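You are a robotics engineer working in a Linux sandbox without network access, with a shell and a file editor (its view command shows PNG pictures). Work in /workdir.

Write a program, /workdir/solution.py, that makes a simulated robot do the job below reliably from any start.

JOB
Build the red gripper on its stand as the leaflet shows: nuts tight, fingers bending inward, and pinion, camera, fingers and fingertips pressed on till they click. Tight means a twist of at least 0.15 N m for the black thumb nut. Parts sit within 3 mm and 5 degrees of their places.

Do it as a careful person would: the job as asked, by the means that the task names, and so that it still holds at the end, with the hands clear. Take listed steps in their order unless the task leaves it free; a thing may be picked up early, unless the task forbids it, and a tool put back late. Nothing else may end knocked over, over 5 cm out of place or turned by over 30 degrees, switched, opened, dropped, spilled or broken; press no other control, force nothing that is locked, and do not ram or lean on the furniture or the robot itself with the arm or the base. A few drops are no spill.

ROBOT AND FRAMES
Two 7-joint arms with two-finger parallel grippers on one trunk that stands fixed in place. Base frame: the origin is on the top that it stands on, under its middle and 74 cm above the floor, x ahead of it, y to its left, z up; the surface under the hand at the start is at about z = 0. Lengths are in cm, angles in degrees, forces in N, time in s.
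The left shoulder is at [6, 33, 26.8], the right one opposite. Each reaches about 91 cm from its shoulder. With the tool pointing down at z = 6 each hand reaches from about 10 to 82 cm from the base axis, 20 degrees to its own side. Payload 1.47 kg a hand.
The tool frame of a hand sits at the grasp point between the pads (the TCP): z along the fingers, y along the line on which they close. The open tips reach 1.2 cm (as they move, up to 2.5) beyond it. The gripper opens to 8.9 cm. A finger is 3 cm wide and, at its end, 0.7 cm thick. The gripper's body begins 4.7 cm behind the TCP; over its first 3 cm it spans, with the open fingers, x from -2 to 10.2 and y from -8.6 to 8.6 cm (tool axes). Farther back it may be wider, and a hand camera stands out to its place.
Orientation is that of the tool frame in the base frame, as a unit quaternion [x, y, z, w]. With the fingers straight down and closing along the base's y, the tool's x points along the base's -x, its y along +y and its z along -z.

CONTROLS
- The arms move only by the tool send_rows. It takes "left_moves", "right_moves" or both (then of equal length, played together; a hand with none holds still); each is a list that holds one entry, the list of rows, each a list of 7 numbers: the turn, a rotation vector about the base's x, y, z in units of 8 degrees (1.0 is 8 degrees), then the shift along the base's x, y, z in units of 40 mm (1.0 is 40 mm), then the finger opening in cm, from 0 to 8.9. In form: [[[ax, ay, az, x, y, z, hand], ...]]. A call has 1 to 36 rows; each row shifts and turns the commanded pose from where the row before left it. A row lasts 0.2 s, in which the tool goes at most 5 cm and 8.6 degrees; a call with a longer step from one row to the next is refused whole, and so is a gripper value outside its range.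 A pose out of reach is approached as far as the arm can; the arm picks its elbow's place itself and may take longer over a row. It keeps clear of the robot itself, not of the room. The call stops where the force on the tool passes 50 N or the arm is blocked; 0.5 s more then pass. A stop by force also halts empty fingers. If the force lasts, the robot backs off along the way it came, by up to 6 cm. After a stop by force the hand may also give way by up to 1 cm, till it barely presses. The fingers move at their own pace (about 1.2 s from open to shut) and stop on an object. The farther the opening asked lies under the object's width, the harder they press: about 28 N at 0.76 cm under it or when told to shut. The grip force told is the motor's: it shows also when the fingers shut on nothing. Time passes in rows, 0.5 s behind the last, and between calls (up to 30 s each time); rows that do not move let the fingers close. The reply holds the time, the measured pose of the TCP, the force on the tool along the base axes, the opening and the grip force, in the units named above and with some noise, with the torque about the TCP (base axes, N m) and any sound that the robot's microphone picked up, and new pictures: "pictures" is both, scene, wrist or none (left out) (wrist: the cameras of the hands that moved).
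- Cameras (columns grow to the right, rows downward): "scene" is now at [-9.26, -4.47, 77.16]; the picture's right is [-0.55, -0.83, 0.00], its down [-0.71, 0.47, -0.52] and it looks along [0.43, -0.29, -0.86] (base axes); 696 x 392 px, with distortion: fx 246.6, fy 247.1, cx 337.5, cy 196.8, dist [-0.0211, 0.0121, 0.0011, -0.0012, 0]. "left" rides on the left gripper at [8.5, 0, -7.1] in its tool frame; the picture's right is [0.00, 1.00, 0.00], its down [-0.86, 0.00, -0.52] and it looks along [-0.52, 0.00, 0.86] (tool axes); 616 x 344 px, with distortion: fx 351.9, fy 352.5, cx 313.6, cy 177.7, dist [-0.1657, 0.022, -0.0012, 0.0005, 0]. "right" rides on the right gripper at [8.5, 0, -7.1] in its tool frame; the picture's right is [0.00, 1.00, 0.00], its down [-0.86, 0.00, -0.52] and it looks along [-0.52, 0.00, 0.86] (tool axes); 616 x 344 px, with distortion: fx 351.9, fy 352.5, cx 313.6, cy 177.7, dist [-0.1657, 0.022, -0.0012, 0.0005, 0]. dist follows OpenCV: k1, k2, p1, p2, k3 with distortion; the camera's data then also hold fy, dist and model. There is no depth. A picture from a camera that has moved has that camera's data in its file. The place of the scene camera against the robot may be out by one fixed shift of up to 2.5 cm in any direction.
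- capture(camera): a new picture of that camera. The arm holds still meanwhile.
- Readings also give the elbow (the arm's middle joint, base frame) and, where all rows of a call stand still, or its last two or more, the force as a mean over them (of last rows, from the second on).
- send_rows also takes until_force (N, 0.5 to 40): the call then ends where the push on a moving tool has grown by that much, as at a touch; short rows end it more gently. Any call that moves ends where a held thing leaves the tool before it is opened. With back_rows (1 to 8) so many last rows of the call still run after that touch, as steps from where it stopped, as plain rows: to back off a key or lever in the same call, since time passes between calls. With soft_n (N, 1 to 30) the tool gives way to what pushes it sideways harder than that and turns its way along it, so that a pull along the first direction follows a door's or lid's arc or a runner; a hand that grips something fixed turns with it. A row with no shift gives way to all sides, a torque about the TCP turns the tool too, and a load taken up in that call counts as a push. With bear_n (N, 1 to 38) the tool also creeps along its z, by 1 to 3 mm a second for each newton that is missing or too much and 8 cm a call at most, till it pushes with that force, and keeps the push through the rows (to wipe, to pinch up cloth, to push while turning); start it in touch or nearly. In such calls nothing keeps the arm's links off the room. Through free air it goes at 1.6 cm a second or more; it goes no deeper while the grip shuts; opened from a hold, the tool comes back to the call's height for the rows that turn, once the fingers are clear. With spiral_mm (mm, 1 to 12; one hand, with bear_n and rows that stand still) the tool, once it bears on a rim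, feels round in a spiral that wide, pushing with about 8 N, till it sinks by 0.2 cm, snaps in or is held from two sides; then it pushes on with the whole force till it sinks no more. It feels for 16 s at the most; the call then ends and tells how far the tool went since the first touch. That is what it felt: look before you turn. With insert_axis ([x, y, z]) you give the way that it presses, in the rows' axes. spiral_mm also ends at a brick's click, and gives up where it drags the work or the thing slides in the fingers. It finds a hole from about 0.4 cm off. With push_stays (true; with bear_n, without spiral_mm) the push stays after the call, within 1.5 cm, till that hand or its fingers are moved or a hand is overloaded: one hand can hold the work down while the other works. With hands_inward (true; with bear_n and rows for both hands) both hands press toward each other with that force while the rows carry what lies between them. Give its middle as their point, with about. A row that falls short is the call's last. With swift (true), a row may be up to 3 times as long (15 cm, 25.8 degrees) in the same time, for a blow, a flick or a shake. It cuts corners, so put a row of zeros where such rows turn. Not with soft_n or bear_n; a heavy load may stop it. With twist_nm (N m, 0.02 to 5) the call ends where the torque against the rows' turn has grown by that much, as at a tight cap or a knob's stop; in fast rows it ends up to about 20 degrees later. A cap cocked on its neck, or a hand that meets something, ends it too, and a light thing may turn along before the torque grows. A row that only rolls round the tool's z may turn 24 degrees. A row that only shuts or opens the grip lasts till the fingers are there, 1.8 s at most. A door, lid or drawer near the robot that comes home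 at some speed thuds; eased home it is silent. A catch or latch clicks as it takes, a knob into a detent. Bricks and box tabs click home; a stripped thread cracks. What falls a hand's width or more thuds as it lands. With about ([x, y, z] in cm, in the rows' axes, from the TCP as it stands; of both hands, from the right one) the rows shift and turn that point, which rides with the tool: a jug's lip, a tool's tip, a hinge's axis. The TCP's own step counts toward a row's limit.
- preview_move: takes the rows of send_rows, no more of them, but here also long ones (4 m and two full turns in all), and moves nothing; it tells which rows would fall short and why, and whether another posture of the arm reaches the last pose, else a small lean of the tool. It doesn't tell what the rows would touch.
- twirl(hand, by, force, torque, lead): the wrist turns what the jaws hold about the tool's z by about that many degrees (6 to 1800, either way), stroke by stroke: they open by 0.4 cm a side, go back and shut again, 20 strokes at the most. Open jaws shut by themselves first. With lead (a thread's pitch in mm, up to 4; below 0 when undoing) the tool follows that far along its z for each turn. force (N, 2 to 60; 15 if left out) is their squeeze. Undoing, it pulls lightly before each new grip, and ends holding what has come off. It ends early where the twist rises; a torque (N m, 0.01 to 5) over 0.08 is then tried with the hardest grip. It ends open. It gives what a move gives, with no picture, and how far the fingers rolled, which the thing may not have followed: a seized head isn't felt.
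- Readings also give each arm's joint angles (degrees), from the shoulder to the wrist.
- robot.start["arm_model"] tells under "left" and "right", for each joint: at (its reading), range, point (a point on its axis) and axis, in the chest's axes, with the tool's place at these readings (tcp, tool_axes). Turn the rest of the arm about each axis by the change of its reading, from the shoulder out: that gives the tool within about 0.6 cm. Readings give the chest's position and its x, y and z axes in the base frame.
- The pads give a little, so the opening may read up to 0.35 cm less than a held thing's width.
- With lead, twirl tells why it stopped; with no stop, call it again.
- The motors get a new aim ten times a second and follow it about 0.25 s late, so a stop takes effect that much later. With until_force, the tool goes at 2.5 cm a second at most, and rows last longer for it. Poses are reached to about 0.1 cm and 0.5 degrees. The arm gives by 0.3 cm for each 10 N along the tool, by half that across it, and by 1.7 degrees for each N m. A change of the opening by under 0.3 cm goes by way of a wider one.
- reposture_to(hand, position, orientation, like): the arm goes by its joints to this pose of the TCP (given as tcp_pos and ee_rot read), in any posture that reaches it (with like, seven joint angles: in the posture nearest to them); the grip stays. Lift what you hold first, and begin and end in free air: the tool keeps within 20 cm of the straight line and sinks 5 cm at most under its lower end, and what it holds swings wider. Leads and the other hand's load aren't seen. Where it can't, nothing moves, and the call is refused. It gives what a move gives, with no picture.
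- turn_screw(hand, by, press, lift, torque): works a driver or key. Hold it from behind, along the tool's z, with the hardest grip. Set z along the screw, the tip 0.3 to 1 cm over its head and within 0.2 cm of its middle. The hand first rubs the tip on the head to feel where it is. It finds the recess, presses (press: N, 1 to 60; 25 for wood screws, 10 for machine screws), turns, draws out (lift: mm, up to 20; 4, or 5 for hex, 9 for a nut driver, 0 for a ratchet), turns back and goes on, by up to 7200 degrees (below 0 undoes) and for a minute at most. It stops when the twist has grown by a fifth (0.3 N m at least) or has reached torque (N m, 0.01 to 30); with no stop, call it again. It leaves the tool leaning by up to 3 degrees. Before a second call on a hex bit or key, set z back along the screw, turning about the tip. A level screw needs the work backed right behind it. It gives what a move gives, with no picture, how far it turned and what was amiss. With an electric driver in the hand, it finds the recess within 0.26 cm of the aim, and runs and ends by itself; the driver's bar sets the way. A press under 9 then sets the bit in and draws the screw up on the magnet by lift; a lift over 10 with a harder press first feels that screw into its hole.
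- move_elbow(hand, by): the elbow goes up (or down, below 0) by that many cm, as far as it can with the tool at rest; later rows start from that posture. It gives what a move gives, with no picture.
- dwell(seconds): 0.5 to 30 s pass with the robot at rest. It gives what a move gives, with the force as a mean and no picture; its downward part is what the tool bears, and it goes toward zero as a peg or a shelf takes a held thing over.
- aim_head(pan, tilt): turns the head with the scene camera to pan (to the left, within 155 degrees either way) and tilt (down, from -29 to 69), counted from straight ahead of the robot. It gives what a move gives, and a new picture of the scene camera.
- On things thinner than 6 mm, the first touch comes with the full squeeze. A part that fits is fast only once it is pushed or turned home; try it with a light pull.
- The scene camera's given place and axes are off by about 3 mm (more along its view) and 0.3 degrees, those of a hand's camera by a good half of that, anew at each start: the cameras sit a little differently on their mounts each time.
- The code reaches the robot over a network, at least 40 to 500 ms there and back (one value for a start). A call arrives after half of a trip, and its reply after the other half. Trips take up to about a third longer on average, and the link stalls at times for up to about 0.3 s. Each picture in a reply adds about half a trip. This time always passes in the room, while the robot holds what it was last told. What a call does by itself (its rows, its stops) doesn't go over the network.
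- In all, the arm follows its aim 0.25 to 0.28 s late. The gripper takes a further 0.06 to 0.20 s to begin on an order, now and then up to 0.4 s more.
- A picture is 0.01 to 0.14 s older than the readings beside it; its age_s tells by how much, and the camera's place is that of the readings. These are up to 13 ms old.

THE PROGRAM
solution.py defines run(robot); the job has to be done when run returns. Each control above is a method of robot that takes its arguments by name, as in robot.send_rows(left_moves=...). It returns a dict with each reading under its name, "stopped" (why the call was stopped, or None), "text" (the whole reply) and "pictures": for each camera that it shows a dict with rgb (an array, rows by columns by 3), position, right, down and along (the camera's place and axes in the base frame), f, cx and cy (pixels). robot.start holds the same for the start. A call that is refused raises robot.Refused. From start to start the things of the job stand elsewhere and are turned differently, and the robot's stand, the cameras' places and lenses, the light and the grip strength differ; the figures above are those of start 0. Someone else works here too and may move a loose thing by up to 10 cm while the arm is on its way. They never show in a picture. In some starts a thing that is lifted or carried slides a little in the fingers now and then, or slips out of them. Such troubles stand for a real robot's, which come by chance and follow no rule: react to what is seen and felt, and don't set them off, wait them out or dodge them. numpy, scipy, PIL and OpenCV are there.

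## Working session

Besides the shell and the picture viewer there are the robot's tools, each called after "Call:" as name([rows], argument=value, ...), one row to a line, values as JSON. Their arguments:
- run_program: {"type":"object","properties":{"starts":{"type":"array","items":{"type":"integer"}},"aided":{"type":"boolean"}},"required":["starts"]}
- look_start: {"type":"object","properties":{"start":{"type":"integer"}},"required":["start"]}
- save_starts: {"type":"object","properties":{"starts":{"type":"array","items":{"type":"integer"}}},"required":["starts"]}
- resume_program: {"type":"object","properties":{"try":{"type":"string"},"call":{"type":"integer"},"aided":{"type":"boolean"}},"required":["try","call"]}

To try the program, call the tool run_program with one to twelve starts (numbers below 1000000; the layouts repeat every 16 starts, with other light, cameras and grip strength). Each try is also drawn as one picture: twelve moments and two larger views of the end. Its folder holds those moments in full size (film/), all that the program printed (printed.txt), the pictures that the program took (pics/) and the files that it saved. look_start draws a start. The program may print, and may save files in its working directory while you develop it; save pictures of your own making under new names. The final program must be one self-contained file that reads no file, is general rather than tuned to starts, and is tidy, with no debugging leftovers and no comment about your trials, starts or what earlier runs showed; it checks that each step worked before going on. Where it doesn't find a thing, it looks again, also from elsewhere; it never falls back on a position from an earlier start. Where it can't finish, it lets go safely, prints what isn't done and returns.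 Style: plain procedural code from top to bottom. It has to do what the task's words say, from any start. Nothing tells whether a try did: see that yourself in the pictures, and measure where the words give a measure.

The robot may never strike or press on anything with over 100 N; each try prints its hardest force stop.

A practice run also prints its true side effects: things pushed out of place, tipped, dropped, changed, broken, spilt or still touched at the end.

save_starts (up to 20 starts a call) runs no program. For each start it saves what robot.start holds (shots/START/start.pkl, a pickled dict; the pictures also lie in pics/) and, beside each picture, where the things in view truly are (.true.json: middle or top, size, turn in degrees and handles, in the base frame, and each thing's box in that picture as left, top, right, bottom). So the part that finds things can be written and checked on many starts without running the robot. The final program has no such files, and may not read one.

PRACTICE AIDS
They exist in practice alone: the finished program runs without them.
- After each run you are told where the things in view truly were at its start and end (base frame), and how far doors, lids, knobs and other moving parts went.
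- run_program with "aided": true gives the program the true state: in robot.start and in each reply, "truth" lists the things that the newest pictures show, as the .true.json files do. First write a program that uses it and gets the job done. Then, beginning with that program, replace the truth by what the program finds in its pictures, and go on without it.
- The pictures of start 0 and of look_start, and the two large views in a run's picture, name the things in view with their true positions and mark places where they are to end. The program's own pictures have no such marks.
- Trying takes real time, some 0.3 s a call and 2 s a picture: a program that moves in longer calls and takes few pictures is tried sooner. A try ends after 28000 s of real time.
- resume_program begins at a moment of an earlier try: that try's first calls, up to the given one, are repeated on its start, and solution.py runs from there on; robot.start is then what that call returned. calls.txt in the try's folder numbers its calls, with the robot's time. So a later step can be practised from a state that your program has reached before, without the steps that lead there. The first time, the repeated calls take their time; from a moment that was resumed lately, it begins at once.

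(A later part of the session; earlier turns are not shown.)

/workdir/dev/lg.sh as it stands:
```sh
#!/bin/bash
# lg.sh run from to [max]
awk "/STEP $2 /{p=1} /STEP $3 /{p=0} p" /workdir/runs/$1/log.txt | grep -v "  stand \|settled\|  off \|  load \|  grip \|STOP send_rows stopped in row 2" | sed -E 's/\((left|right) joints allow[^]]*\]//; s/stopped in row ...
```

```bash
cd /workdir && dev/lg.sh 022_start17 7 11 100; dev/lg.sh 022_start17 16 20 100; ls runs/022_start17 | head -50
```

```text
359 #183 === STEP 7 pinion cpu 51.651
359 #183 fetch pinion left [39.22  16.459] 0.000 1.295 (0 0 0 0 0) [ 26   6   0 150   0  25 -21] True 6.328 1.982
362 #186   seen (([39.033 16.449] 0.880 0.505 0.250))
368 #188   down False [-0.047 -0.041 -0.095]
372 #191 bring [29.277 11.936 14.887] [ 42 -16   0 159   0  38  43] 3.064 0.339
374 #193   built servo [ 0.017 -0.004  0.    -0.   ] 0.731
379 #196   sink 4 [ 0.041 -0.017  0.08 ] (0.000 -0.100 -0.800) (0.040 0.000 0.020) True heard: snap
382 #199   built pinion [ 0.059 -0.035  0.     0.   ] 0.632
382 #199   fastened True True
382 #199 === STEP 8 slider cpu 52.604
382 #199 fetch slider right [23.843 27.504] 0.000 1.300 (0 180 0 0 0) [ 74  44   0  86   0  50 -21] True 10.859 4.000
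399 #206   seen (([23.924 27.638] 0.916 0.705 0.000))
404 #207   down False [-0.082  0.039 -0.024]
408 #210 bring [29.269 15.337 15.862] [ 64  21   0 111   0  48 154] 3.953 0.774
413 #213   built deck [-0.02  -0.012  0.    -0.013] 0.726
413 #213   built pinion [-0.081  0.04   0.    -0.   ] 0.487
420 #216   sink 2 [-0.077 -0.032  0.029] (0.200 0.400 1.000) (-0.010 -0.040 0.000) True 
423 #219   built slider [ 0.039 -0.028  0.     0.014] 0.630
423 #219   fastened True True
423 #219 === STEP 9 slider cpu 55.725
423 #219 fetch slider left [ 27.177 -23.82 ] 0.000 1.159 (0 0 0 0 0) [ 70  40   0  93   0  47 -40] True 9.558 2.421
439 #226   seen (([ 27.235 -24.08 ] 0.909 0.810 0.000))
443 #227   down False [0.161 0.027 0.014]
447 #230 bring [29.332  8.572 15.918] [ 46 -13   0 154   0  39 -44] 2.226 0.479
449 #232   built deck [0.008 0.015 0.    0.032] 0.761
449 #232   built pinion [0. 0. 0. 0.] 0.000
456 #235   sink 2 [0.071 0.03  0.047] (-0.100 0.300 -0.100) (-0.020 0.020 -0.040) True 
459 #238   built slider [ 0.011 -0.026  0.     0.282] 0.758
459 #238   fastened True True
459 #238 === STEP 10 cover cpu 56.913
459 #238 fetch cover left [32.246 -3.993] 0.000 1.311 (0 0 0 0 0) [  55   18    0  132    0   30 -126] True 6.007 1.189
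464 #242   seen (([32.153 -3.905] 0.880 0.875 0.000))
469 #243   down False [-0.018 -0.087  0.093]
473 #246 bring [29.283 11.833 14.739] [ 42 -18   0 158   0  40 -47] 1.965 0.740
481 #252   sink 4 [-0.044 -0.048  0.786] (0.300 -0.200 0.500) (-0.010 -0.050 0.000) True 
499 #253   spiral [-0.004  0.012 -0.054]   went: [-0.01, 0.09, -0.11])
502 #256   built cover [-0.023 -0.028  0.     0.408] 0.822
502 #256   fastened True True
1341 #385 === STEP 16 finger cpu 75.768
1341 #385 fetch finger left [12.186  6.707] 0.000 1.129 (0 0 0 0 0) [ 77 -11   0 169   0  22 107] True 10.386 0.399
1348 #388   seen (([12.156  6.805] 0.700 0.748 0.000))
1353 #389   down False [-0.018 -0.063 -0.001]
1357 #392 bring [29.257 15.33  15.955] [ 37 -25   0 161   0  44 128] 2.060 0.616
1360 #395   built slider [-0.028  0.046  0.     0.005] 0.743
1365 #398   sink 4 [-0.079 -0.008  0.151] (0.400 0.400 -0.300) (-0.040 0.040 -0.020) True heard: snap
1368 #401   built finger [ 0.05  -0.02   0.     0.682] 0.488
1368 #401   fastened True True
1368 #401 === STEP 17 finger cpu 79.286
1368 #401 fetch finger left [ 38.905 -17.015] 0.000 1.043 (0 0 0 0 0) [ 57  39   0  96   0  45 110] True 5.303 4.000
1374 #405   seen (([ 38.886 -16.984] 0.849 0.726 0.000))
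1379 #406   down False [-0.017  0.076  0.078]
1383 #409 bring [29.352  8.244 19.747] [ 47 -14   0 152   0  42 -42] 1.983 0.558
1387 #411   built slider [-0.073  0.02  -0.    -0.003] 0.936
1391 #414   sink 4 [ 0.021 -0.026  1.286] (0.100 0.400 0.600) (0.040 0.020 0.030) True 
1393 #415   spiral [ 0.021 -0.086  0.146] heard: snap  went: [0.01, -0.08, -0.07] heard: snap 
1397 #418   built finger [-0.093 -0.037  0.     1.388] 0.423
1397 #418   fastened True True
1397 #418 === STEP 18 fingertip cpu 80.286
1397 #418 fetch fingertip left [16.677 13.441] 0.000 1.088 (1 0 15 0 0) [  53  -15    0  170   21   36 -145] True 10.408 2.199
1404 #422   seen (([16.707 13.452] 0.852 0.808 0.000))
1409 #423   down False [-0.02   0.025  0.101]
1413 #426 bring [29.28  14.342 19.936] [ 31 -37   0 163  18  47 -69] 2.300 0.689
1416 #429   built finger [ 0.014 -0.002 -0.     0.061] 0.395
1420 #432   sink 4 [ 0.001 -0.131  1.545] (0.900 -0.100 1.400) (0.000 0.010 0.020) True 
1437 #433   spiral [ 0.141 -0.441  1.505]   went: [-0.01, -0.26, -0.01])
1439 #435   built finger [-0.023 -0.002  0.     0.02 ] 0.535
1444 #438   sink 4 [-0.003 -0.031  0.695] (-0.400 0.400 -0.300) (0.010 0.000 -0.030) True 
1448 #439   sink 12 [ 0.18  -0.08   0.165] (-0.600 -0.200 1.700) (-0.010 0.020 0.000) True heard: snap
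1450 #442   built fingertip [0.04  0.035 0.    0.175] 0.752
1450 #442   fastened True True
1450 #442 === STEP 19 fingertip cpu 83.534
1450 #442 fetch fingertip left [39.485  9.972] 0.000 1.047 (0 0 0 0 0) [ 35  11   0 142   0  27  50] True 4.244 1.445
1456 #446   seen (([39.489  9.964] 0.700 0.745 0.000))
1460 #447   down False [ 0.029 -0.053  0.028]
1464 #450 bring [29.306  9.31  20.264] [ 46 -22   0 151   0  51  48] 1.901 0.698
1466 #453   built finger [-0.139  0.051  0.     0.012] 0.635
1471 #456   sink 4 [ 0.028 -0.067  0.648] (0.200 0.000 -1.000) (0.010 -0.020 0.000) True 
1475 #457   sink 12 [ 0.03  -0.06   0.158] (0.100 -0.300 0.500) (0.000 -0.040 0.020) True heard: snap
1478 #460   built fingertip [-0.14   0.033  0.     0.049] 0.630
1478 #460   fastened True True
1483 #462 END
calls.txt
cp0_28.pkl
cp10_238.pkl
cp11_256.pkl
cp12_290.pkl
cp13_315.pkl
cp14_334.pkl
cp15_366.pkl
cp16_385.pkl
cp17_401.pkl
cp18_418.pkl
cp19_442.pkl
cp1_57.pkl
cp2_72.pkl
cp3_90.pkl
cp4_116.pkl
cp5_133.pkl
cp6_166.pkl
cp7_183.pkl
cp8_199.pkl
cp9_219.pkl
film
film.png
log.txt
pics
printed.txt
solution.py
texts.txt
views.pkl
```

```bash
cd /workdir && cat runs/022_start17/printed.txt | tail -20; ls runs/022_start17/pics | wc -l; ls runs/022_start17/film; grep -n "twirl" runs/022_start31/texts.txt | head; sed -n 1,30p dev/devtail.py
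```

```text
The gripper is built.
256
00_0s.png
01_27s.png
02_81s.png
03_126s.png
04_186s.png
05_262s.png
06_368s.png
07_527s.png
08_878s.png
09_1066s.png
10_1306s.png
11_1483s.png
198:275 twirl {'hand': 'left', 'by': 1800, 'force': 15, 'torque': 0.22, 'lead': 0.8} time: 634.4 | left_tcp_pos: [35.74, 18.29, 11.63] | left_ee_rot: [0.389, 0.921, 0.001, -0.002] | left_wrist_force: [-0.3, 0.2, -0.7] | left_mean force: [-0.1, 0.06, -0.07] | left_torque: [0.0, 0.01, 0.01] | left_gripper_width: 3.04 | left_grasp_force: 0.1 | left_joint angles: [82.3, -28.3, -57.1, 152.1, -31.9, 49.2, -175.0] | left_elbow: [8.68, 44.72, 54.02] | right_tcp_pos: [31.41, -23.82, 56.05] | right_ee_rot: [0.985, 0.174, 0.001, -0.001] | right_wrist_force: [0.2, 0.3, -0.7] | right_mean force: [-0.08, -0.04, -0.02] | right_torque: [-0.01, 0.0, -0.03] | right_gripper_width: 2.47 | right_grasp_force: 0.1 | right_joint angles: [19.5, -21.0, 0.1, 79.1, 0.2, 121.8, -0.4] | right_elbow: [0.89, -34.92, 55.83] | chest position: [0.04, 0.01, 26.81] | chest axes: [[1.0, 0.0, 0.0], [0.0, 1.0, 0.0], [0.0, 0.0, 1.0]] | head pan, tilt: [-0.1, 62.0] | fingers rolled: 1140.0 | strokes: 7
199:276 twirl {'hand': 'left', 'by': 1800, 'force': 15, 'torque': 0.22, 'lead': 0.8} time: 694.5 | left_tcp_pos: [35.74, 18.24, 11.38] | left_ee_rot: [0.392, 0.92, 0.006, 0.001] | left_wrist_force: [-0.8, -0.5, -0.2] | left_mean force: [0.06, 0.11, 0.13] | left_torque: [0.03, 0.03, 0.01] | left_gripper_width: 2.94 | left_grasp_force: 0.1 | left_joint angles: [81.2, -27.1, -56.0, 152.6, -31.6, 47.9, -175.3] | left_elbow: [8.66, 44.39, 54.26] | right_tcp_pos: [31.41, -23.81, 56.05] | right_ee_rot: [0.985, 0.174, 0.001, -0.001] | right_wrist_force: [0.2, -0.4, -0.7] | right_mean force: [-0.04, -0.04, -0.13] | right_torque: [-0.01, 0.0, 0.02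] | right_gripper_width: 2.47 | right_grasp_force: 0.0 | right_joint angles: [19.5, -21.0, 0.1, 79.1, 0.2, 121.8, -0.4] | right_elbow: [0.89, -34.92, 55.83] | chest position: [0.04, 0.01, 26.81] | chest axes: [[1.0, 0.0, 0.0], [0.0, 1.0, 0.0], [0.0, 0.0, 1.0]] | head pan, tilt: [-0.1, 62.0] | fingers rolled: 900.0 | strokes: 6
200:277 twirl {'hand': 'left', 'by': 1800, 'force': 15, 'torque': 0.22, 'lead': 0.8} time: 728.8 | left_tcp_pos: [35.83, 18.24, 11.26] | left_ee_rot: [-0.028, 1.0, 0.001, 0.004] | left_wrist_force: [0.4, 0.5, 0.2] | left_mean force: [-0.02, -0.11, 0.07] | left_torque: [0.01, 0.04, 0.0] | left_gripper_width: 2.96 | left_grasp_force: 0.1 | left_joint angles: [62.0, -19.5, -36.7, 153.9, -17.6, 42.9, -136.9] | left_elbow: [5.94, 39.5, 55.87] | right_tcp_pos: [31.41, -23.82, 56.05] | right_ee_rot: [0.985, 0.174, 0.001, -0.001] | right_wrist_force: [-0.5, 0.8, 0.6] | right_mean force: [0.22, 0.05, 0.04] | right_torque: [-0.01, 0.03, 0.01] | right_gripper_width: 2.47 | right_grasp_force: 0.1 | right_joint angles: [19.5, -21.0, 0.1, 79.1, 0.2, 121.8, -0.4] | right_elbow: [0.89, -34.92, 55.83] | chest position: [0.04, 0.01, 26.81] | chest axes: [[1.0, 0.0, 0.0], [0.0, 1.0, 0.0], [0.0, 0.0, 1.0]] | head pan, tilt: [-0.1, 62.0] | fingers rolled: 133.0 | strokes: 4 | stopped: the twist at the wrist rose to the torque asked for
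214:296 twirl {'hand': 'right', 'by': 1800, 'force': 15, 'torque': 0.22, 'lead': 0.8} time: 829.3 | left_tcp_pos: [-2.1, 78.27, 35.96] | left_ee_rot: [0.644, 0.765, 0.001, 0.0] | left_wrist_force: [0.2, -0.8, 0.6] | left_mean force: [0.18, 0.05, 0.04] | left_torque: [-0.01, -0.02, 0.02] | left_gripper_width: 2.96 | left_grasp_force: 0.1 | left_joint angles: [-95.9, -3.4, -4.1, 99.2, -0.2, 84.2, -0.1] | left_elbow: [5.19, 36.47, 56.13] | right_tcp_pos: [27.01, 9.49, 12.1] | right_ee_rot: [-0.704, 0.71, 0.003, -0.001] | right_wrist_force: [0.6, -0.3, 0.2] | right_mean force: [0.2, -0.04, 0.11] | right_torque: [-0.01, 0.0, 0.0] | right_gripper_width: 3.08 | right_grasp_force: 0.1 | right_joint angles: [50.1, 9.3, 13.8, 124.8, -2.6, 46.3, 156.0] | right_elbow: [11.15, -25.17, 54.99] | chest position: [0.04, 0.01, 26.81] | chest axes: [[1.0, 0.0, 0.0], [0.0, 1.0, 0.0], [0.0, 0.0, 1.0]] | head pan, tilt: [-0.1, 62.0] | fingers rolled: 1110.0 | strokes: 7
215:297 twirl {'hand': 'right', 'by': 1800, 'force': 15, 'torque': 0.22, 'lead': 0.8} time: 889.0 | left_tcp_pos: [-2.1, 78.27, 35.96] | left_ee_rot: [0.644, 0.765, 0.001, 0.0] | left_wrist_force: [0.1, 0.3, 0.9] | left_mean force: [0.19, -0.07, 0.09] | left_torque: [-0.01, 0.0, -0.03] | left_gripper_width: 2.96 | left_grasp_force: 0.1 | left_joint angles: [-95.9, -3.4, -4.2, 99.2, -0.2, 84.2, -0.1] | left_elbow: [5.19, 36.47, 56.13] | right_tcp_pos: [26.99, 9.46, 11.86] | right_ee_rot: [-0.702, 0.712, -0.004, 0.002] | right_wrist_force: [-0.9, 0.3, 0.0] | right_mean force: [-0.06, -0.18, 0.01] | right_torque: [0.0, 0.03, -0.03] | right_gripper_width: 3.08 | right_grasp_force: 0.0 | right_joint angles: [48.3, 9.5, 16.0, 125.1, -4.4, 45.8, 157.9] | right_elbow: [11.72, -24.53, 55.11] | chest position: [0.04, 0.01, 26.81] | chest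 axes: [[1.0, 0.0, 0.0], [0.0, 1.0, 0.0], [0.0, 0.0, 1.0]] | head pan, tilt: [-0.1, 62.0] | fingers rolled: 900.0 | strokes: 6
216:298 twirl {'hand': 'right', 'by': 1800, 'force': 15, 'torque': 0.22, 'lead': 0.8} time: 915.7 | left_tcp_pos: [-2.1, 78.27, 35.96] | left_ee_rot: [0.644, 0.765, 0.001, 0.0] | left_wrist_force: [0.9, 0.1, 0.0] | left_mean force: [0.25, -0.14, -0.06] | left_torque: [0.01, 0.04, -0.04] | left_gripper_width: 2.96 | left_grasp_force: 0.1 | left_joint angles: [-95.8, -3.4, -4.2, 99.2, -0.2, 84.2, -0.1] | left_elbow: [5.19, 36.47, 56.13] | right_tcp_pos: [26.99, 9.48, 11.8] | right_ee_rot: [0.819, -0.574, 0.002, -0.001] | right_wrist_force: [-0.7, 0.7, 0.9] | right_mean force: [0.04, 0.01, 0.05] | right_torque: [0.02, 0.0, 0.02] | right_gripper_width: 3.08 | right_grasp_force: 0.1 | right_joint angles: [46.3, 9.6, 17.8, 125.2, -4.5, 45.7, 137.0] | right_elbow: [11.41, -25.02, 55.22] | chest position: [0.04, 0.01, 26.81] | chest axes: [[1.0, 0.0, 0.0], [0.0, 1.0, 0.0], [0.0, 0.0, 1.0]] | head pan, tilt: [-0.1, 62.0] | fingers rolled: 140.0 | strokes: 3 | stopped: it turns too hard, or the strokes slip, at about 0.21 N m
230:317 twirl {'hand': 'left', 'by': 1800, 'force': 15, 'torque': 0.22, 'lead': 0.8} time: 1016.0 | left_tcp_pos: [31.37, 22.66, 12.43] | left_ee_rot: [0.431, 0.902, 0.002, -0.006] | left_wrist_force: [0.4, 0.7, -0.2] | left_mean force: [0.01, -0.16, 0.14] | left_torque: [0.01, -0.03, -0.01] | left_gripper_width: 2.96 | left_grasp_force: 0.0 | left_joint angles: [73.6, -47.2, -52.9, 160.4, -42.1, 61.2, -175.5] | left_elbow: [4.44, 52.61, 48.96] | right_tcp_pos: [31.39, -23.84, 56.05] | right_ee_rot: [0.985, 0.171, -0.001, -0.001] | right_wrist_force: [0.7, -0.6, 0.0] | right_mean force: [-0.2, -0.09, -0.13] | right_torque: [-0.02, -0.01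, 0.05] | right_gripper_width: 3.08 | right_grasp_force: 0.0 | right_joint angles: [20.0, -20.8, -0.2, 78.9, 0.1, 122.0, 0.2] | right_elbow: [0.88, -34.88, 56.06] | chest position: [0.04, 0.01, 26.81] | chest axes: [[1.0, 0.0, 0.0], [0.0, 1.0, 0.0], [0.0, 0.0, 1.0]] | head pan, tilt: [-0.1, 62.0] | fingers rolled: 1190.0 | strokes: 7
231:318 twirl {'hand': 'left', 'by': 1800, 'force': 15, 'torque': 0.22, 'lead': 0.8} time: 1075.6 | left_tcp_pos: [31.37, 22.6, 12.18] | left_ee_rot: [0.435, 0.901, 0.007, -0.001] | left_wrist_force: [-0.8, -0.6, -1.8] | left_mean force: [-0.15, 0.01, -0.06] | left_torque: [0.03, 0.02, -0.03] | left_gripper_width: 2.96 | left_grasp_force: 0.1 | left_joint angles: [73.6, -46.9, -52.9, 160.9, -43.0, 60.4, -175.1] | left_elbow: [4.53, 52.7, 49.1] | right_tcp_pos: [31.39, -23.84, 56.05] | right_ee_rot: [0.985, 0.171, -0.001, -0.001] | right_wrist_force: [0.4, 0.3, -0.1] | right_mean force: [0.05, 0.02, 0.08] | right_torque: [0.03, 0.01, -0.02] | right_gripper_width: 3.08 | right_grasp_force: 0.0 | right_joint angles: [20.0, -20.8, -0.2, 78.9, 0.1, 122.0, 0.2] | right_elbow: [0.88, -34.88, 56.06] | chest position: [0.04, 0.01, 26.81] | chest axes: [[1.0, 0.0, 0.0], [0.0, 1.0, 0.0], [0.0, 0.0, 1.0]] | head pan, tilt: [-0.1, 62.0] | fingers rolled: 900.0 | strokes: 6
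232:319 twirl {'hand': 'left', 'by': 1800, 'force': 15, 'torque': 0.22, 'lead': 0.8} time: 1142.1 | left_tcp_pos: [31.46, 22.63, 11.99] | left_ee_rot: [-0.237, 0.972, 0.004, 0.003] | left_wrist_force: [-0.3, 0.7, 0.2] | left_mean force: [-0.14, -0.26, -0.06] | left_torque: [0.01, -0.01, 0.0] | left_gripper_width: 2.96 | left_grasp_force: 0.1 | left_joint angles: [52.0, -34.4, -31.9, 163.1, -23.9, 49.7, -111.8] | left_elbow: [0.48, 44.82, 53.34] | right_tcp_pos: [31.39, -23.83, 56.05] | right_ee_rot: [0.985, 0.171, -0.001, -0.001] | right_wrist_force: [0.3, -0.9, -0.5] | right_mean force: [0.15, 0.01, 0.04] | right_torque: [-0.02, -0.01, -0.01] | right_gripper_width: 3.08 | right_grasp_force: 0.0 | right_joint angles: [20.0, -20.8, -0.2, 78.9, 0.1, 122.0, 0.2] | right_elbow: [0.88, -34.88, 56.06] | chest position: [0.04, 0.01, 26.81] | chest axes: [[1.0, 0.0, 0.0], [0.0, 1.0, 0.0], [0.0, 0.0, 1.0]] | head pan, tilt: [-0.1, 62.0] | fingers rolled: 420.0 | strokes: 8
233:320 twirl {'hand': 'left', 'by': 1800, 'force': 15, 'torque': 0.22, 'lead': 0.8} time: 1210.8 | left_tcp_pos: [31.47, 22.66, 11.97] | left_ee_rot: [-0.213, 0.977, 0.001, 0.005] | left_wrist_force: [-0.3, 0.0, 0.1] | left_mean force: [0.34, -1.37, -0.21] | left_torque: [0.03, 0.0, 0.02] | left_gripper_width: 2.96 | left_grasp_force: 0.2 | left_joint angles: [72.1, -46.1, -52.5, 161.5, -42.6, 58.8, -100.0] | left_elbow: [4.0, 52.23, 49.32] | right_tcp_pos: [31.39, -23.84, 56.05] | right_ee_rot: [0.985, 0.171, -0.001, -0.001] | right_wrist_force: [0.9, -0.8, -0.1] | right_mean force: [0.22, -0.15, 0.09] | right_torque: [-0.02, 0.0, 0.02] | right_gripper_width: 3.08 | right_grasp_force: 0.1 | right_joint angles: [20.0, -20.8, -0.1, 78.9, 0.1, 122.0, 0.2] | right_elbow: [0.88, -34.88, 56.06] | chest position: [0.04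, 0.01, 26.81] | chest axes: [[1.0, 0.0, 0.0], [0.0, 1.0, 0.0], [0.0, 0.0, 1.0]] | head pan, tilt: [-0.1, 62.0] | fingers rolled: 377.0 | strokes: 8

import pickle, time, base64, zlib, traceback
np.set_printoptions(precision=3, suppress=True, linewidth=220)
_LOG = open('log.txt', 'w'); _W = [None]; _N = [0]; _PIC = [0]
def _fmt(a):
    if isinstance(a, (float, np.floating)): return f'{a:.3f}'
    if isinstance(a, (list, tuple)): return '(' + ' '.join(map(_fmt, a)) + ')'
    if isinstance(a, np.ndarray) and a.shape == (7,): return str(a.round().astype(int))
    return str(a).replace('\n', ' | ')
def log(*a): print(f"{_W[0].read['time']:.0f} #{_N[0]}", *map(_fmt, a), file=_LOG, flush=True)
def extra(r): return [l for l in r['text'].split('\n') if not l.startswith(('time','left_','right_','chest','head pan'))], {a: b for a, b in r.items() if not a.startswith(('time','left_','right_','chest','head pan','text','pictures'))}
_order = order; _VIEWS = open('views.pkl', 'wb'); _look = look; _CALLS = open('texts.txt', 'w')
def order(w, name, **k):
    _W[0] = w; _N[0] += 1
    try: r = _order(w, name, **k)
    except w.robot.Refused as e:
        log('REFUSED', name, str(e)[:200]); _N[0] -= 1; raise
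    if name != 'capture':
        print(_N[0], name, {a: b for a, b in k.items() if 'moves' not in a and a not in ('position', 'orientation', 'like')}, r['text'].replace('\n', ' | '), file=_CALLS, flush=True)
    if r.get('stopped') and 'until_force' not in k: log('STOP', name, r['stopped'])
    return r
def look(w, hand):
    v = _look(w, hand)
    pickle.dump(dict(n=_N[0], view={a: (cv2.imencode('.png', b)[1] if a == 'rgb' else b) for a, b in v.items() if a != 'tone'}, held=w.held,
                     things=[(t['kind'], t['pose'], t.get('built')) for t in w.things]), _VIEWS); _VIEWS.flush()
    return v
def checkpoint(w, steps, number):
    robot = w.robot; del w.robot; read = w.read; w.read = {a: b for a, b in read.items() if a != 'pictures'}; over = w.overviews; w.overviews = []
    open(f'cp{number}_{_N[0]}.pkl', 'wb').write(zlib.compress(pickle.dumps((w, steps, _N[0], robot.start['pictures'] if False else None))))
    w.robot, w.read, w.overviews = robot, read, over
```

```bash
cd /workdir && for s in 16 17 18 19 20 21 22 24 25 27 30 31; do echo "== $s"; grep "twirl" runs/022_start$s/log.txt | grep -v STOP | sed -E 's/\(\(fingers rolled: //; s/stopped: the twist at the wrist rose to the torque asked for/TORQ/; s/\{.stopped.*//' | awk '{$2="";$3="";print}' | cut -c1-130; done
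```

```text
== 16
560   [ 32.322 -41.815 11.877] 1180.0 strokes: 7)
619   [ 32.342 -41.765 11.547] 900.0 strokes: 6)
643   [ 32.322 -41.805 11.517] 109.0 strokes: 3 TORQ)
731   [ 32.332 -54.175 11.977] 1080.0 strokes: 7)
792   [ 32.312 -54.215 11.817] 900.0 strokes: 6)
817   [ 32.302 -54.185 11.767] 157.0 strokes: 3 TORQ)
919   [ 26.102 -41.785 12.197] 1210.0 strokes: 7)
979   [ 26.092 -41.775 11.877] 930.0 strokes: 6)
1032   [ 26.132 -41.775 11.747] 360.0 strokes: 6 TORQ)
1149   [ 26.132 -54.154 11.587] 1030.0 strokes: 7)
1210   [ 26.112 -54.144 11.337] 900.0 strokes: 6)
1243   [ 26.122 -54.204 11.217] 233.0 strokes: 4 TORQ)
== 17
620   [32.488 18.227 12.005] 1080.0 strokes: 7)
690   [32.438 18.177 11.755] 1060.0 strokes: 7)
713   [32.428 18.147 11.795] 47.0 strokes: 2 TORQ)
818   [32.41 5.68 11.864] 1040.0 strokes: 7)
878   [32.33 5.71 11.584] 900.0 strokes: 6)
920   [32.41 5.68 11.304] 233.0 strokes: 5 TORQ)
1006   [26.202 18.1 11.945] 1210.0 strokes: 7)
1066   [26.162 18.08 11.625] 950.0 strokes: 6)
1100   [26.202 18.1 11.455] 159.0 strokes: 4 TORQ)
1213   [26.2 5.662 11.895] 1040.0 strokes: 7)
1272   [26.23 5.632 11.695] 900.0 strokes: 6)
1306   [26.23 5.642 11.585] 233.0 strokes: 4 TORQ)
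== 18
605   [32.537 18.09 11.953] 1150.0 strokes: 7)
665   [32.637 18.02 11.803] 900.0 strokes: 6)
710   [32.537 18.12 11.763] 197.0 strokes: 6 TORQ)
796   [32.477 5.72 11.973] 1030.0 strokes: 7)
866   [32.537 5.71 11.813] 1070.0 strokes: 7)
903   [32.577 5.74 11.693] 321.0 strokes: 4 TORQ)
992   [26.377 18.098 11.792] 1210.0 strokes: 7)
1051   [26.337 18.108 11.702] 940.0 strokes: 6)
1084   [26.347 18.098 11.682] 174.0 strokes: 4 TORQ)
1170   [26.297 5.73 11.88 ] 1030.0 strokes: 7)
1231   [26.297 5.7 11.69 ] 900.0 strokes: 6)
1265   [26.327 5.75 11.57 ] 234.0 strokes: 4 TORQ)
== 19
579   [ 32.369 -21.885 11.938] 1140.0 strokes: 7)
639   [ 32.359 -21.875 11.708] 900.0 strokes: 6)
663   [ 32.389 -21.885 11.638] 133.0 strokes: 3 TORQ)
748   [ 32.397 -34.313 11.985] 1030.0 strokes: 7)
808   [ 32.357 -34.293 11.745] 900.0 strokes: 6)
842   [ 32.367 -34.253 11.675] 233.0 strokes: 4 TORQ)
999   [ 26.144 -21.893 12.033] 1170.0 strokes: 7)
1075   [ 26.184 -21.853 11.683] 1004.0 strokes: 8 TORQ)
1161   [ 26.205 -34.263 12.021] 1000.0 strokes: 7)
1231   [ 26.165 -34.253 11.721] 1080.0 strokes: 7)
1254   [ 26.165 -34.243 11.671] 105.0 strokes: 3 TORQ)
== 20
522   [27.494 23.257 11.854] 1190.0 strokes: 7)
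582   [27.504 23.307 11.524] 900.0 strokes: 6)
646   [27.534 23.357 11.234] 420.0 strokes: 8)
677   [27.464 23.337 11.174] 114.0 strokes: 5 TORQ)
761   [27.444 10.897 11.895] 1090.0 strokes: 7)
822   [27.464 10.847 11.605] 900.0 strokes: 6)
884   [27.454 10.957 11.285] 521.0 strokes: 7 TORQ)
1003   [21.155 23.212 11.611] 1100.0 strokes: 7)
1062   [21.145 23.212 11.411] 890.0 strokes: 6)
1095   [21.125 23.212 11.291] 184.0 strokes: 4 TORQ)
1194   [21.303 10.838 11.681] 1050.0 strokes: 7)
1264   [21.283 10.948 11.371] 1080.0 strokes: 7)
1299   [21.283 10.858 11.271] 212.0 strokes: 4 TORQ)
== 21
676   [35.748 18.016 11.896] 1140.0 strokes: 7)
736   [35.788 18.006 11.666] 900.0 strokes: 6)
760   [35.748 18.036 11.636] 133.0 strokes: 3 TORQ)
861   [27.085 9.465 12.715] 1170.0 strokes: 7)
921   [27.085 9.445 12.485] 900.0 strokes: 6)
945   [27.145 9.475 12.505] 109.0 strokes: 3 TORQ)
1040   [31.478 22.554 11.995] 1090.0 strokes: 7)
1100   [31.478 22.574 11.705] 880.0 strokes: 6)
1134   [31.498 22.534 11.655] 206.0 strokes: 4 TORQ)
1238   [22.558 13.716 12.096] 990.0 strokes: 7)
1298   [22.548 13.686 11.906] 900.0 strokes: 6)
1333   [22.588 13.716 11.866] 284.0 strokes: 4 TORQ)
== 22
626   [ 32.466 -21.885 11.885] 1140.0 strokes: 7)
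686   [ 32.366 -21.855 11.665] 900.0 strokes: 6)
710   [ 32.356 -21.895 11.625] 134.0 strokes: 3 TORQ)
808   [ 32.356 -34.266 12.025] 1030.0 strokes: 7)
868   [ 32.316 -34.206 11.735] 900.0 strokes: 6)
901   [ 32.356 -34.196 11.625] 233.0 strokes: 4 TORQ)
994   [ 26.266 -21.817 11.875] 1180.0 strokes: 7)
1053   [ 26.246 -21.847 11.625] 900.0 strokes: 6)
1076   [ 26.236 -21.777 11.725] 85.0 strokes: 3 TORQ)
1162   [ 26.216 -34.267 11.826] 980.0 strokes: 6)
1222   [ 26.196 -34.257 11.636] 900.0 strokes: 6)
1257   [ 26.206 -34.287 11.486] 285.0 strokes: 4 TORQ)
== 24
662   [35.881 18.298 12.72 ] 1110.0 strokes: 7)
721   [35.801 18.368 12.57 ] 900.0 strokes: 6)
769   [35.871 18.308 12.48 ] 292.0 strokes: 6 TORQ)
868   [27.121 9.508 11.331] 1040.0 strokes: 7)
928   [27.101 9.548 11.081] 900.0 strokes: 6)
971   [27.081 9.608 11.021] 208.0 strokes: 5 TORQ)
1066   [31.491 22.728 11.782] 1200.0 strokes: 7)
1125   [31.461 22.758 11.462] 900.0 strokes: 6)
1209   [31.511 22.728 11.102] 478.0 strokes: 10)
1245   [31.481 22.738 10.962] 235.0 strokes: 5 TORQ)
1333   [22.781 13.858 11.992] 990.0 strokes: 7)
1393   [22.701 13.998 11.732] 900.0 strokes: 6)
1460   [22.841 14.008 11.572] 462.0 strokes: 8 TORQ)
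== 25
630   [ 32.461 -31.759 11.982] 1150.0 strokes: 7)
706   [ 32.441 -31.729 11.762] 1005.0 strokes: 8 TORQ)
818   [ 32.352 -44.139 11.932] 1070.0 strokes: 7)
888   [ 32.392 -44.189 11.532] 1080.0 strokes: 7)
911   [ 32.392 -44.139 11.532] 42.0 strokes: 2 TORQ)
1003   [ 26.191 -31.749 11.873] 1080.0 strokes: 7)
1064   [ 26.171 -31.739 11.563] 970.0 strokes: 6)
1088   [ 26.181 -31.739 11.543] 110.0 strokes: 3 TORQ)
1172   [ 26.181 -44.14 11.833] 1030.0 strokes: 7)
1232   [ 26.161 -44.15 11.643] 900.0 strokes: 6)
1266   [ 26.191 -44.16 11.543] 275.0 strokes: 4 TORQ)
== 27
768   [27.381 23.292 11.868] 1190.0 strokes: 7)
828   [27.371 23.302 11.738] 900.0 strokes: 6)
900   [27.461 23.292 11.808] 900.0 strokes: 7)
946   [27.371 23.312 11.688] 204.0 strokes: 5 TORQ)
1044   [27.321 10.972 11.861] 1090.0 strokes: 7)
1105   [27.291 10.952 11.811] 900.0 strokes: 6)
1132   [27.321 10.932 11.711] 140.0 strokes: 3 TORQ)
1265   [21.181 23.189 11.884] 1100.0 strokes: 7)
1325   [21.151 23.219 11.794] 880.0 strokes: 6)
1358   [21.081 23.119 11.704] 203.0 strokes: 4 TORQ)
1472   [21.109 10.775 11.829] 1180.0 strokes: 7)
1532   [21.159 10.915 11.629] 890.0 strokes: 6)
1609   [21.059 10.835 11.429] 281.0 strokes: 9)
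1620   [21.069 10.825 11.369] 1.0 strokes: 2 TORQ)
== 30
630   [22.453 13.154 12.033] 1050.0 strokes: 7)
700   [22.433 13.154 11.873] 1070.0 strokes: 7)
732   [22.443 13.114 11.783] 184.0 strokes: 4 TORQ)
827   [22.455 0.732 11.764] 1110.0 strokes: 7)
887   [22.465 0.752 11.534] 910.0 strokes: 6)
921   [22.435 0.742 11.274] 261.0 strokes: 4 TORQ)
1007   [16.216 13.151 11.933] 1100.0 strokes: 7)
1066   [16.226 13.101 11.693] 890.0 strokes: 6)
1094   [16.226 13.141 11.583] 142.0 strokes: 3 TORQ)
1202   [16.104 0.669 11.836] 1050.0 strokes: 7)
1263   [16.104 0.669 11.666] 900.0 strokes: 6)
1297   [16.114 0.689 11.556] 234.0 strokes: 4 TORQ)
== 31
634   [35.842 18.367 11.671] 1140.0 strokes: 7)
694   [35.842 18.317 11.421] 900.0 strokes: 6)
729   [35.932 18.317 11.301] 133.0 strokes: 4 TORQ)
829   [26.965 9.556 12.042] 1110.0 strokes: 7)
889   [26.945 9.526 11.802] 900.0 strokes: 6)
916   [26.945 9.546 11.742] 140.0 strokes: 3 stopped: it turns too hard, or the strokes slip, at about 0.21 N m)
1016   [31.473 22.737 12.47 ] 1190.0 strokes: 7)
1076   [31.473 22.677 12.22 ] 900.0 strokes: 6)
1142   [31.563 22.707 12.03 ] 420.0 strokes: 8)
1211   [31.573 22.737 12.01 ] 377.0 strokes: 8)
1254   [31.453 22.627 11.95 ] 147.0 strokes: 6 TORQ)
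1431   [22.566 13.926 11.874] 1160.0 strokes: 7)
1512   [22.556 13.976 11.524] 1076.0 strokes: 8)
1557   [22.586 13.936 11.494] 238.0 strokes: 5 TORQ)
```

```bash
cd /workdir && dev/lg.sh 022_start22 18 20 50; grep -c . runs/022_start22/log.txt; grep -l "crack" runs/022_*/texts.txt; cat runs/022_*/texts.txt | grep -o "heard: [a-z ,]*" | sort | uniq -c
```

```text
1341 #431 === STEP 18 fingertip cpu 81.317
1341 #431 fetch fingertip right [ 10.226 -40.575] 0.000 1.202 (0 0 -30 0.900 0) [-47 -31 -45 178 -18  57  27] False 28.865 0.251
1346 #434   seen (([ 10.3   -40.619] 0.761 0.720 0.000))
1351 #436   down True [-0.078 -0.578  1.9  ]
1353 #437 fetch fingertip right [ 10.3   -40.619] 0.000 1.101 (0 0 58 -0.900 0) [-136   18   45  156   -3   69 -166] False 33.007 0.385
1358 #439   seen (([ 10.246 -40.618] 0.940 0.812 0.000))
1361 #440   down True [ 0.038 -0.367  1.197]
1363 #441 fetch fingertip right [ 10.246 -40.618] 0.000 1.282 (0 0 -30 0.900 0) [-48 -31 -45 178 -17  57  27] False 33.251 0.280
1368 #443   seen (([ 10.296 -40.636] 0.770 0.730 0.000))
1373 #445   down True [-0.063 -0.562  1.73 ]
1375 #446 fetch fingertip right [ 10.296 -40.636] 0.000 1.115 (0 0 58 -0.900 0) [-136   18   45  156   -3   69 -166] False 36.937 0.400
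1380 #448   seen (([ 10.258 -40.655] 0.878 0.799 0.000))
1383 #449   down True [ 0.004 -0.38   1.217]
1385 #450 fetch fingertip right [ 10.258 -40.655] 0.000 1.238 (0 0 -30 0.900 0) [-48 -31 -45 178 -17  57  27] False 36.828 0.320
1390 #452   seen (([ 10.314 -40.63 ] 0.767 0.750 0.000))
1394 #454   down True [-0.092 -0.527  1.821]
1396 #455 fetch fingertip right [ 10.314 -40.63 ] 0.000 1.133 (0 0 58 -0.900 0) [-135   18   45  156   -3   69 -166] False 40.937 0.400
1401 #457   seen (([ 10.25  -40.627] 0.893 0.827 0.000))
1405 #458   down True [-0.014 -0.479  1.227]
1407 #459 fetch fingertip right [ 10.25  -40.627] 0.000 1.273 (0 0 -30 0.900 0.700) [-49 -34 -45 178 -18  60  29] False 42.435 0.214
1412 #461   seen (([ 10.284 -40.635] 0.783 0.733 0.000))
1416 #463   down True [-0.083 -0.571  1.771]
1418 #464 fetch fingertip right [ 10.284 -40.635] 0.000 1.124 (0 0 -30 0.900 0) [-48 -31 -45 178 -17  57  27] False 44.080 0.305
1419 #466   seen (([ 10.311 -40.676] 0.751 0.718 0.000))
1422 #467   down True [-0.002 -0.49   1.76 ]
1424 #468 fetch fingertip right [ 10.311 -40.676] 0.000 1.093 (0 0 58 -0.900 0) [-135   18   45  155   -3   69 -166] False 44.734 0.454
1431 #471   seen (([ 10.238 -40.616] 0.920 0.798 0.000))
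1435 #473   down True [-0.051 -0.477  1.267]
1437 #474 fetch fingertip right [ 10.238 -40.616] 0.000 1.258 (0 0 58 -0.900 0) [-135   18   45  156   -3   69 -166] False 48.145 0.387
1438 #476   seen (([ 10.233 -40.632] 0.928 0.795 0.000))
1442 #477   down True [ 0.004 -0.414  1.227]
1444 #478 fetch fingertip right [ 10.233 -40.632] 0.000 1.260 (0 0 -30 0.900 0) [-48 -31 -45 178 -17  57  27] False 49.103 0.289
1450 #481   seen (([ 10.303 -40.579] 0.792 0.796 0.000))
1455 #483   down True [-0.021 -0.607  1.731]
1457 #484 fetch fingertip right [ 10.303 -40.579] 0.000 1.192 (0 0 58 -0.900 0) [-135   18   45  156   -3   69 -166] False 53.151 0.355
1462 #486   seen (([ 10.227 -40.639] 0.891 0.812 0.000))
1466 #487   down True [ 0.058 -0.407  1.097]
1468 #488 fetch fingertip right [ 10.227 -40.639] 0.000 1.257 (0 0 -30 0.900 0) [-48 -31 -45 178 -17  57  27] False 53.077 0.295
1472 #490   seen (([ 10.307 -40.645] 0.760 0.756 0.000))
1477 #492   down True [-0.133 -0.592  1.871]
1479 #493 fetch fingertip right [ 10.307 -40.645] 0.000 1.136 (0 0 58 -0.900 0) [-136   18   45  156   -3   69 -166] False 56.892 0.411
1484 #495   seen (([ 10.245 -40.618] 0.902 0.777 0.000))
1488 #496   down True [-0.042 -0.458  1.248]
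1490 #497 fetch fingertip right [ 10.245 -40.618] 0.000 1.228 (0 0 -30 0.900 0.700) [-49 -34 -45 178 -18  60  29] False 58.528 0.205
1494 #499   seen (([ 10.291 -40.623] 0.788 0.764 0.000))
1499 #501   down True [-0.057 -0.603  1.701]
1501 #502 fetch fingertip right [ 10.291 -40.623] 0.000 1.158 (0 0 -30 0.900 0) [-48 -31 -45 178 -17  57  27] False 60.226 0.294
1502 #504   seen (([ 10.294 -40.664] 0.764 0.748 0.000))
1505 #505   down True [-0.094 -0.573  1.821]
1507 #506 fetch fingertip right [ 10.294 -40.664] 0.000 1.130 (0 0 58 -0.900 0) [-136   18   45  156   -3   69 -166] False 60.822 0.429
415
     70 heard: snap 
```

```bash
cd /workdir && awk '$1>=431 && $1<=450' runs/022_start22/texts.txt | sed -E 's/left_[a-z_ ]*: [^|]*\|//g; s/chest[^|]*\|//g; s/head pan[^|]*//' | cut -c1-520; cat dev/t32.py | head -40
```

```text
432 send_rows {} time: 1343.1 |          right_tcp_pos: [29.42, -31.32, 19.78] | right_ee_rot: [0.702, 0.712, -0.001, 0.001] | right_wrist_force: [0.4, 0.0, -0.1] | right_mean force: [0.11, 0.23, -0.08] | right_torque: [-0.01, -0.03, 0.01] | right_gripper_width: 2.05 | right_grasp_force: 0.0 | right_joint angles: [5.6, -49.4, -1.2, 161.0, -1.1, 68.4, -85.5] | right_elbow: [-12.4, -34.95, 49.85] | right joints allow a turn about the tool's z of: [240.0, -160.0] |   
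433 reposture_to {'hand': 'right'} time: 1346.2 |         right_tcp_pos: [9.83, -44.84, 9.47] | right_ee_rot: [-0.649, 0.715, 0.175, 0.192] | right_wrist_force: [-0.5, 0.6, -0.1] | right_torque: [-0.01, 0.0, 0.02] | right_gripper_width: 2.05 | right_grasp_force: 0.1 | right_joint angles: [-44.0, -42.6, -44.7, 169.0, -17.9, 75.3, 32.2] | right_elbow: [-8.94, -23.89, 50.66] |   
435 send_rows {} time: 1347.7 |         right_tcp_pos: [9.71, -44.78, 10.18] | right_ee_rot: [-0.639, 0.724, 0.172, 0.193] | right_wrist_force: [-1.3, -0.7, 0.0] | right_torque: [-0.01, 0.0, 0.03] | right_gripper_width: 2.05 | right_grasp_force: 0.2 | right_joint angles: [-45.5, -44.6, -43.7, 168.7, -17.4, 77.3, 33.3] | right_elbow: [-9.28, -22.6, 50.3] | right joints allow a turn about the tool's z of: [170.0, -260.0] |   
436 send_rows {'until_force': 5} time: 1350.7 |         right_tcp_pos: [10.06, -42.41, 5.91] | right_ee_rot: [-0.639, 0.724, 0.173, 0.194] | right_wrist_force: [0.3, 0.1, 0.1] | right_torque: [0.04, -0.05, 0.01] | right_gripper_width: 2.05 | right_grasp_force: 0.0 | right_joint angles: [-46.7, -40.5, -46.8, 175.7, -20.5, 67.4, 32.6] | right_elbow: [-8.05, -23.63, 51.18] | right hand out of reach, approached as far as the arm can: row 12 (row 12: the arm would meet the robot's body; short by 0.5 cm and 0.0 degrees) 
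437 send_rows {} time: 1352.7 |         right_tcp_pos: [9.76, -45.42, 12.06] | right_ee_rot: [-0.639, 0.724, 0.172, 0.194] | right_wrist_force: [0.1, -0.3, 0.5] | right_torque: [0.0, 0.0, 0.0] | right_gripper_width: 2.05 | right_grasp_force: 0.0 | right_joint angles: [-44.8, -46.0, -42.4, 165.9, -16.0, 81.1, 34.0] | right_elbow: [-9.52, -22.41, 49.92] | right joints allow a turn about the tool's z of: [170.0, -260.0] |   
438 reposture_to {'hand': 'right'} time: 1357.6 |         right_tcp_pos: [9.43, -47.5, 7.16] | right_ee_rot: [0.657, 0.579, 0.362, -0.321] | right_wrist_force: [-0.1, 0.2, -0.1] | right_torque: [0.01, -0.03, 0.0] | right_gripper_width: 2.05 | right_grasp_force: 0.3 | right_joint angles: [-139.6, 15.2, 49.9, 146.3, -0.9, 81.1, -166.6] | right_elbow: [0.45, -42.8, 54.31] |   
440 send_rows {'until_force': 5} time: 1361.4 |         right_tcp_pos: [10.07, -42.74, 4.2] | right_ee_rot: [0.654, 0.581, 0.361, -0.323] | right_wrist_force: [-1.1, 0.1, -0.2] | right_torque: [0.02, -0.03, 0.04] | right_gripper_width: 2.05 | right_grasp_force: 0.0 | right_joint angles: [-138.6, 15.1, 49.1, 155.4, -1.0, 72.0, -166.6] | right_elbow: [0.18, -43.02, 54.16] | right hand out of reach, approached as far as the arm can: row 13 (row 13: the arm would meet the robot's body; short by 0.5 cm and 0.0 degrees) 
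441 send_rows {} time: 1363.4 |         right_tcp_pos: [9.43, -47.61, 8.14] | right_ee_rot: [0.655, 0.581, 0.36, -0.323] | right_wrist_force: [0.6, -1.1, -0.4] | right_torque: [0.0, 0.01, -0.01] | right_gripper_width: 2.05 | right_grasp_force: 0.0 | right_joint angles: [-140.7, 13.0, 51.5, 146.0, 0.1, 83.0, -167.6] | right_elbow: [0.77, -42.45, 54.4] | right joints allow a turn about the tool's z of: [350.0, -50.0] |   
442 reposture_to {'hand': 'right'} time: 1368.2 |         right_tcp_pos: [9.76, -44.8, 9.46] | right_ee_rot: [-0.642, 0.722, 0.173, 0.192] | right_wrist_force: [0.7, 0.1, 0.8] | right_torque: [0.03, 0.0, 0.02] | right_gripper_width: 2.05 | right_grasp_force: 0.1 | right_joint angles: [-45.0, -43.0, -44.5, 169.2, -17.7, 75.3, 32.7] | right_elbow: [-8.72, -23.49, 50.81] |   
444 send_rows {} time: 1369.7 |         right_tcp_pos: [9.75, -44.85, 10.23] | right_ee_rot: [-0.639, 0.724, 0.172, 0.193] | right_wrist_force: [-0.5, 0.1, 0.2] | right_torque: [-0.03, 0.0, -0.02] | right_gripper_width: 2.05 | right_grasp_force: 0.0 | right_joint angles: [-45.6, -44.3, -43.5, 168.6, -17.1, 77.2, 33.2] | right_elbow: [-8.81, -22.89, 50.5] | right joints allow a turn about the tool's z of: [170.0, -260.0] |   
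445 send_rows {'until_force': 5} time: 1372.6 |         right_tcp_pos: [10.07, -42.41, 5.74] | right_ee_rot: [-0.639, 0.724, 0.172, 0.193] | right_wrist_force: [-0.5, -0.3, -0.2] | right_torque: [-0.01, -0.01, 0.02] | right_gripper_width: 2.05 | right_grasp_force: 0.1 | right_joint angles: [-46.8, -40.0, -46.6, 175.8, -20.4, 66.7, 32.3] | right_elbow: [-7.79, -23.77, 51.81] | right hand out of reach, approached as far as the arm can: row 12 (row 12: the arm would meet the robot's body; short by 0.4 cm and 0.0 degre
446 send_rows {} time: 1374.6 |         right_tcp_pos: [9.67, -45.24, 11.62] | right_ee_rot: [-0.639, 0.724, 0.172, 0.193] | right_wrist_force: [1.4, 0.9, 0.3] | right_torque: [-0.03, 0.02, 0.01] | right_gripper_width: 2.05 | right_grasp_force: 0.1 | right_joint angles: [-45.3, -45.7, -42.4, 166.7, -16.2, 80.3, 33.6] | right_elbow: [-9.24, -22.59, 49.95] | right joints allow a turn about the tool's z of: [170.0, -260.0] |   
447 reposture_to {'hand': 'right'} time: 1379.5 |         right_tcp_pos: [9.38, -47.59, 7.12] | right_ee_rot: [0.655, 0.58, 0.364, -0.32] | right_wrist_force: [-0.2, -0.1, 1.0] | right_torque: [0.0, -0.02, -0.02] | right_gripper_width: 2.05 | right_grasp_force: 0.1 | right_joint angles: [-139.6, 15.5, 49.6, 146.1, -1.1, 81.2, -166.8] | right_elbow: [0.06, -43.09, 54.05] |   
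449 send_rows {'until_force': 5} time: 1383.2 |         right_tcp_pos: [10.05, -42.79, 4.22] | right_ee_rot: [0.653, 0.581, 0.363, -0.322] | right_wrist_force: [-0.1, -0.4, -0.1] | right_torque: [-0.02, -0.01, 0.0] | right_gripper_width: 2.05 | right_grasp_force: 0.0 | right_joint angles: [-138.5, 15.3, 48.9, 155.3, -1.1, 72.1, -166.9] | right_elbow: [0.19, -43.4, 53.95] | right hand out of reach, approached as far as the arm can: row 13 (row 13: the arm would meet the robot's body; short by 0.4 cm and 0.0 degrees)
450 send_rows {} time: 1385.2 |         right_tcp_pos: [9.46, -47.66, 7.76] | right_ee_rot: [0.653, 0.581, 0.363, -0.322] | right_wrist_force: [0.3, -0.4, -0.3] | right_torque: [-0.01, 0.04, 0.01] | right_gripper_width: 2.05 | right_grasp_force: 0.3 | right_joint angles: [-140.1, 14.2, 50.8, 145.9, -0.4, 82.4, -167.3] | right_elbow: [0.76, -42.9, 54.2] | right joints allow a turn about the tool's z of: [350.0, -60.0] |   
src=open('/workdir/dev/t26.py').read()
exec(src[:src.index('for s in map')])
def prep(s,upto):
    w=pickle.load(open(f'/tmp/det{s}.pkl','rb')); w.busy=None; w.rest={}; w.read=dict(w.read); w.offsets={h:[np.zeros(3)] for h in OTHER}; w.aim={h:tool(w,h) for h in OTHER}; w.grip={h:WIDE for h in OTHER}; w.calibrated=set(OTHER)
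    use_arm(w,'left'); use_arm(w,'right'); steps=leaflet_steps(w.stand)
    for step in steps[:upto]:
        L=candidates(w,step['kind'])
        if L: forget(w,L[0])
        step.update(pose=goal_of(step),built=True); add_thing(w,step)
    return w,steps
if __name__=='__main__' and len(sys.argv)==1:
    w,steps=prep(11,7); step=steps[7]; t=candidates(w,'pinion')[0]; print(t['pose'][:3,3], [x for x in truth(11) if x[0]=='pinion'])
    near=[o for o in w.things if not o.get('built') and o is not t and norm(o['pose'][:3,3]-t['pose'][:3,3])<12]
    print([(o['kind'],o['pose'][:2,3]) for o in near])
    all_=w.things
    for rem in ([],near[:1],near[1:2],near):
        w.things=[o for o in all_ if all(o is not r for r in rem)]
        t0=time.time(); p=plan_pick(w,step,t); print([r['kind'] for r in rem], p and (p['hand'],p['key'],p['angles'],p['room'],p['total'],p['direct'],p['tilt']),time.time()-t0)
    w,steps=prep(15,14); step=steps[14]; t=candidates(w,'nut')[0]; print(t['pose'][:3,3])
    for tier,(leans,shifts,lifts,slack) in enumerate(TIERS):
        g=grips_on('nut',t['pose'],leans,shifts,lifts)
        for h in OTHER:
            st=stances(w,h,g,t,slack=slack,slant=True); print(tier,h,len(st))
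            for p in st[:6]: print('   ',p['key'],p['angles'].round(),p['top_angles'].round(),p['top'][:3,3],p['rise'],round(p['room'],2),round(p['cost'],1), room_at(w,h,p['top_angles'][None],hand_balls(3),surroundings(w)))
```

```bash
cd /workdir && cat runs/0[12]*/texts.txt | grep -o "row [0-9]*: [a-z' ]*" | sed -E 's/row [0-9]*: //' | sort | uniq -c; head -30 dev/t26.py; cat dev/build.py
```

```text
     27 the arm would meet the robot's body
exec(open('/workdir/dev/sv.py').read())
N=[0]
def put(w,h,pose,a):
    w.read.update({h+'_tcp_pos':pose[:3,3].copy(),h+'_ee_rot':Rotation.from_matrix(pose[:3,:3]).as_quat(),h+'_joint angles':np.array(a),'stopped':None}); w.aim[h]=pose; N[0]+=1
def jump(w,h,pose,a): put(w,h,pose,a); return True
def play(w,h,poses,**k):
    a=joints(w,h)
    for p in poses: a=postures(w,h,p,seed=a)[0][0]
    put(w,h,poses[-1],a); w.read[h+'_gripper_width']=w.grip[h]; return w.read
for s in map(int,sys.argv[1:]):
    w=pickle.load(open(f'/tmp/det{s}.pkl','rb')); w.busy=None; w.rest={}; t0=time.time(); w.read=dict(w.read); w.offsets={h:[np.zeros(3)] for h in OTHER}; w.aim={h:tool(w,h) for h in OTHER}; w.grip={h:WIDE for h in OTHER}; w.calibrated=set(OTHER); N[0]=0
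    use_arm(w,'left'); use_arm(w,'right'); out=f'{s}: {w.rest["left"].round()[[0,1]]} {w.rest["right"].round()[[0,1]]}'
    for step in leaflet_steps(w.stand):
        L=candidates(w,step['kind']); w.shunned=[]; kind=step['kind']
        if not mounting_costs(w,step,0) and not mounting_costs(w,step,1): out+=f" NOMOUNT-{kind}"
        elif L:
            for attempt in range(4):
                p=plan_pick(w,step,L[0]); at=L[0]['pose'][:2,3].round().astype(int)
                if p is None: out+=f" NOPICK-{kind}{at}"; break
                h=p['hand']
                if not hover(w,p): out+=f" NOHOVER-{kind}{at}{h[0]}{p['top_angles'].round()}"; continue
                if p['total']>15 or not p['direct'] or abs(p['angles'][4])>60: out+=f" {'' if p['direct'] else 'RE-'}{kind}{at}[{h[0]} J1={p['angles'][0]:.0f} J5={p['angles'][4]:.0f} {p['key'][2:]} r{p['room']:.1f} {p['total']:.0f}]"
                set_grip(w,h,p['width']); forget(w,L[0]); w.held=dict(kind=kind,hand=h,width=p['width'],opening=p['width'],in_hand=inverse(p['pose'])@L[0]['pose'])
                if p['direct']:
                    if not bring(w,step): out+=f" NOBRING-{kind}{h[0]}"
                elif not set_down(w,step): out+=f" NOSET-{kind}"
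                else: forget(w,w.things[-1])
                w.held=None; break
        else: out+=' MISSING-'+kind
        if L: forget(w,L[0])
# build.py dev [stop_at] [checkpoint file] | final
import sys,glob,re,base64
src=''.join(open(f).read().strip('\n')+'\n\n\n' for f in sorted(glob.glob('/workdir/src/*.py'))).rstrip('\n')+'\n'
if sys.argv[1]=='final':
    src=''.join(l for l in src.splitlines(True) if not re.match(r'\s*(log|checkpoint)\(',l))
else:
    src+=open('/workdir/dev/devtail.py').read()+f"STOP_AT={sys.argv[2] if len(sys.argv)>2 else 99}\nRESUME={base64.b64encode(open(sys.argv[3],'rb').read()) if len(sys.argv)>3 else None}\n"
compile(src,'solution.py','exec'); open('/workdir/solution.py','w').write(src)
```

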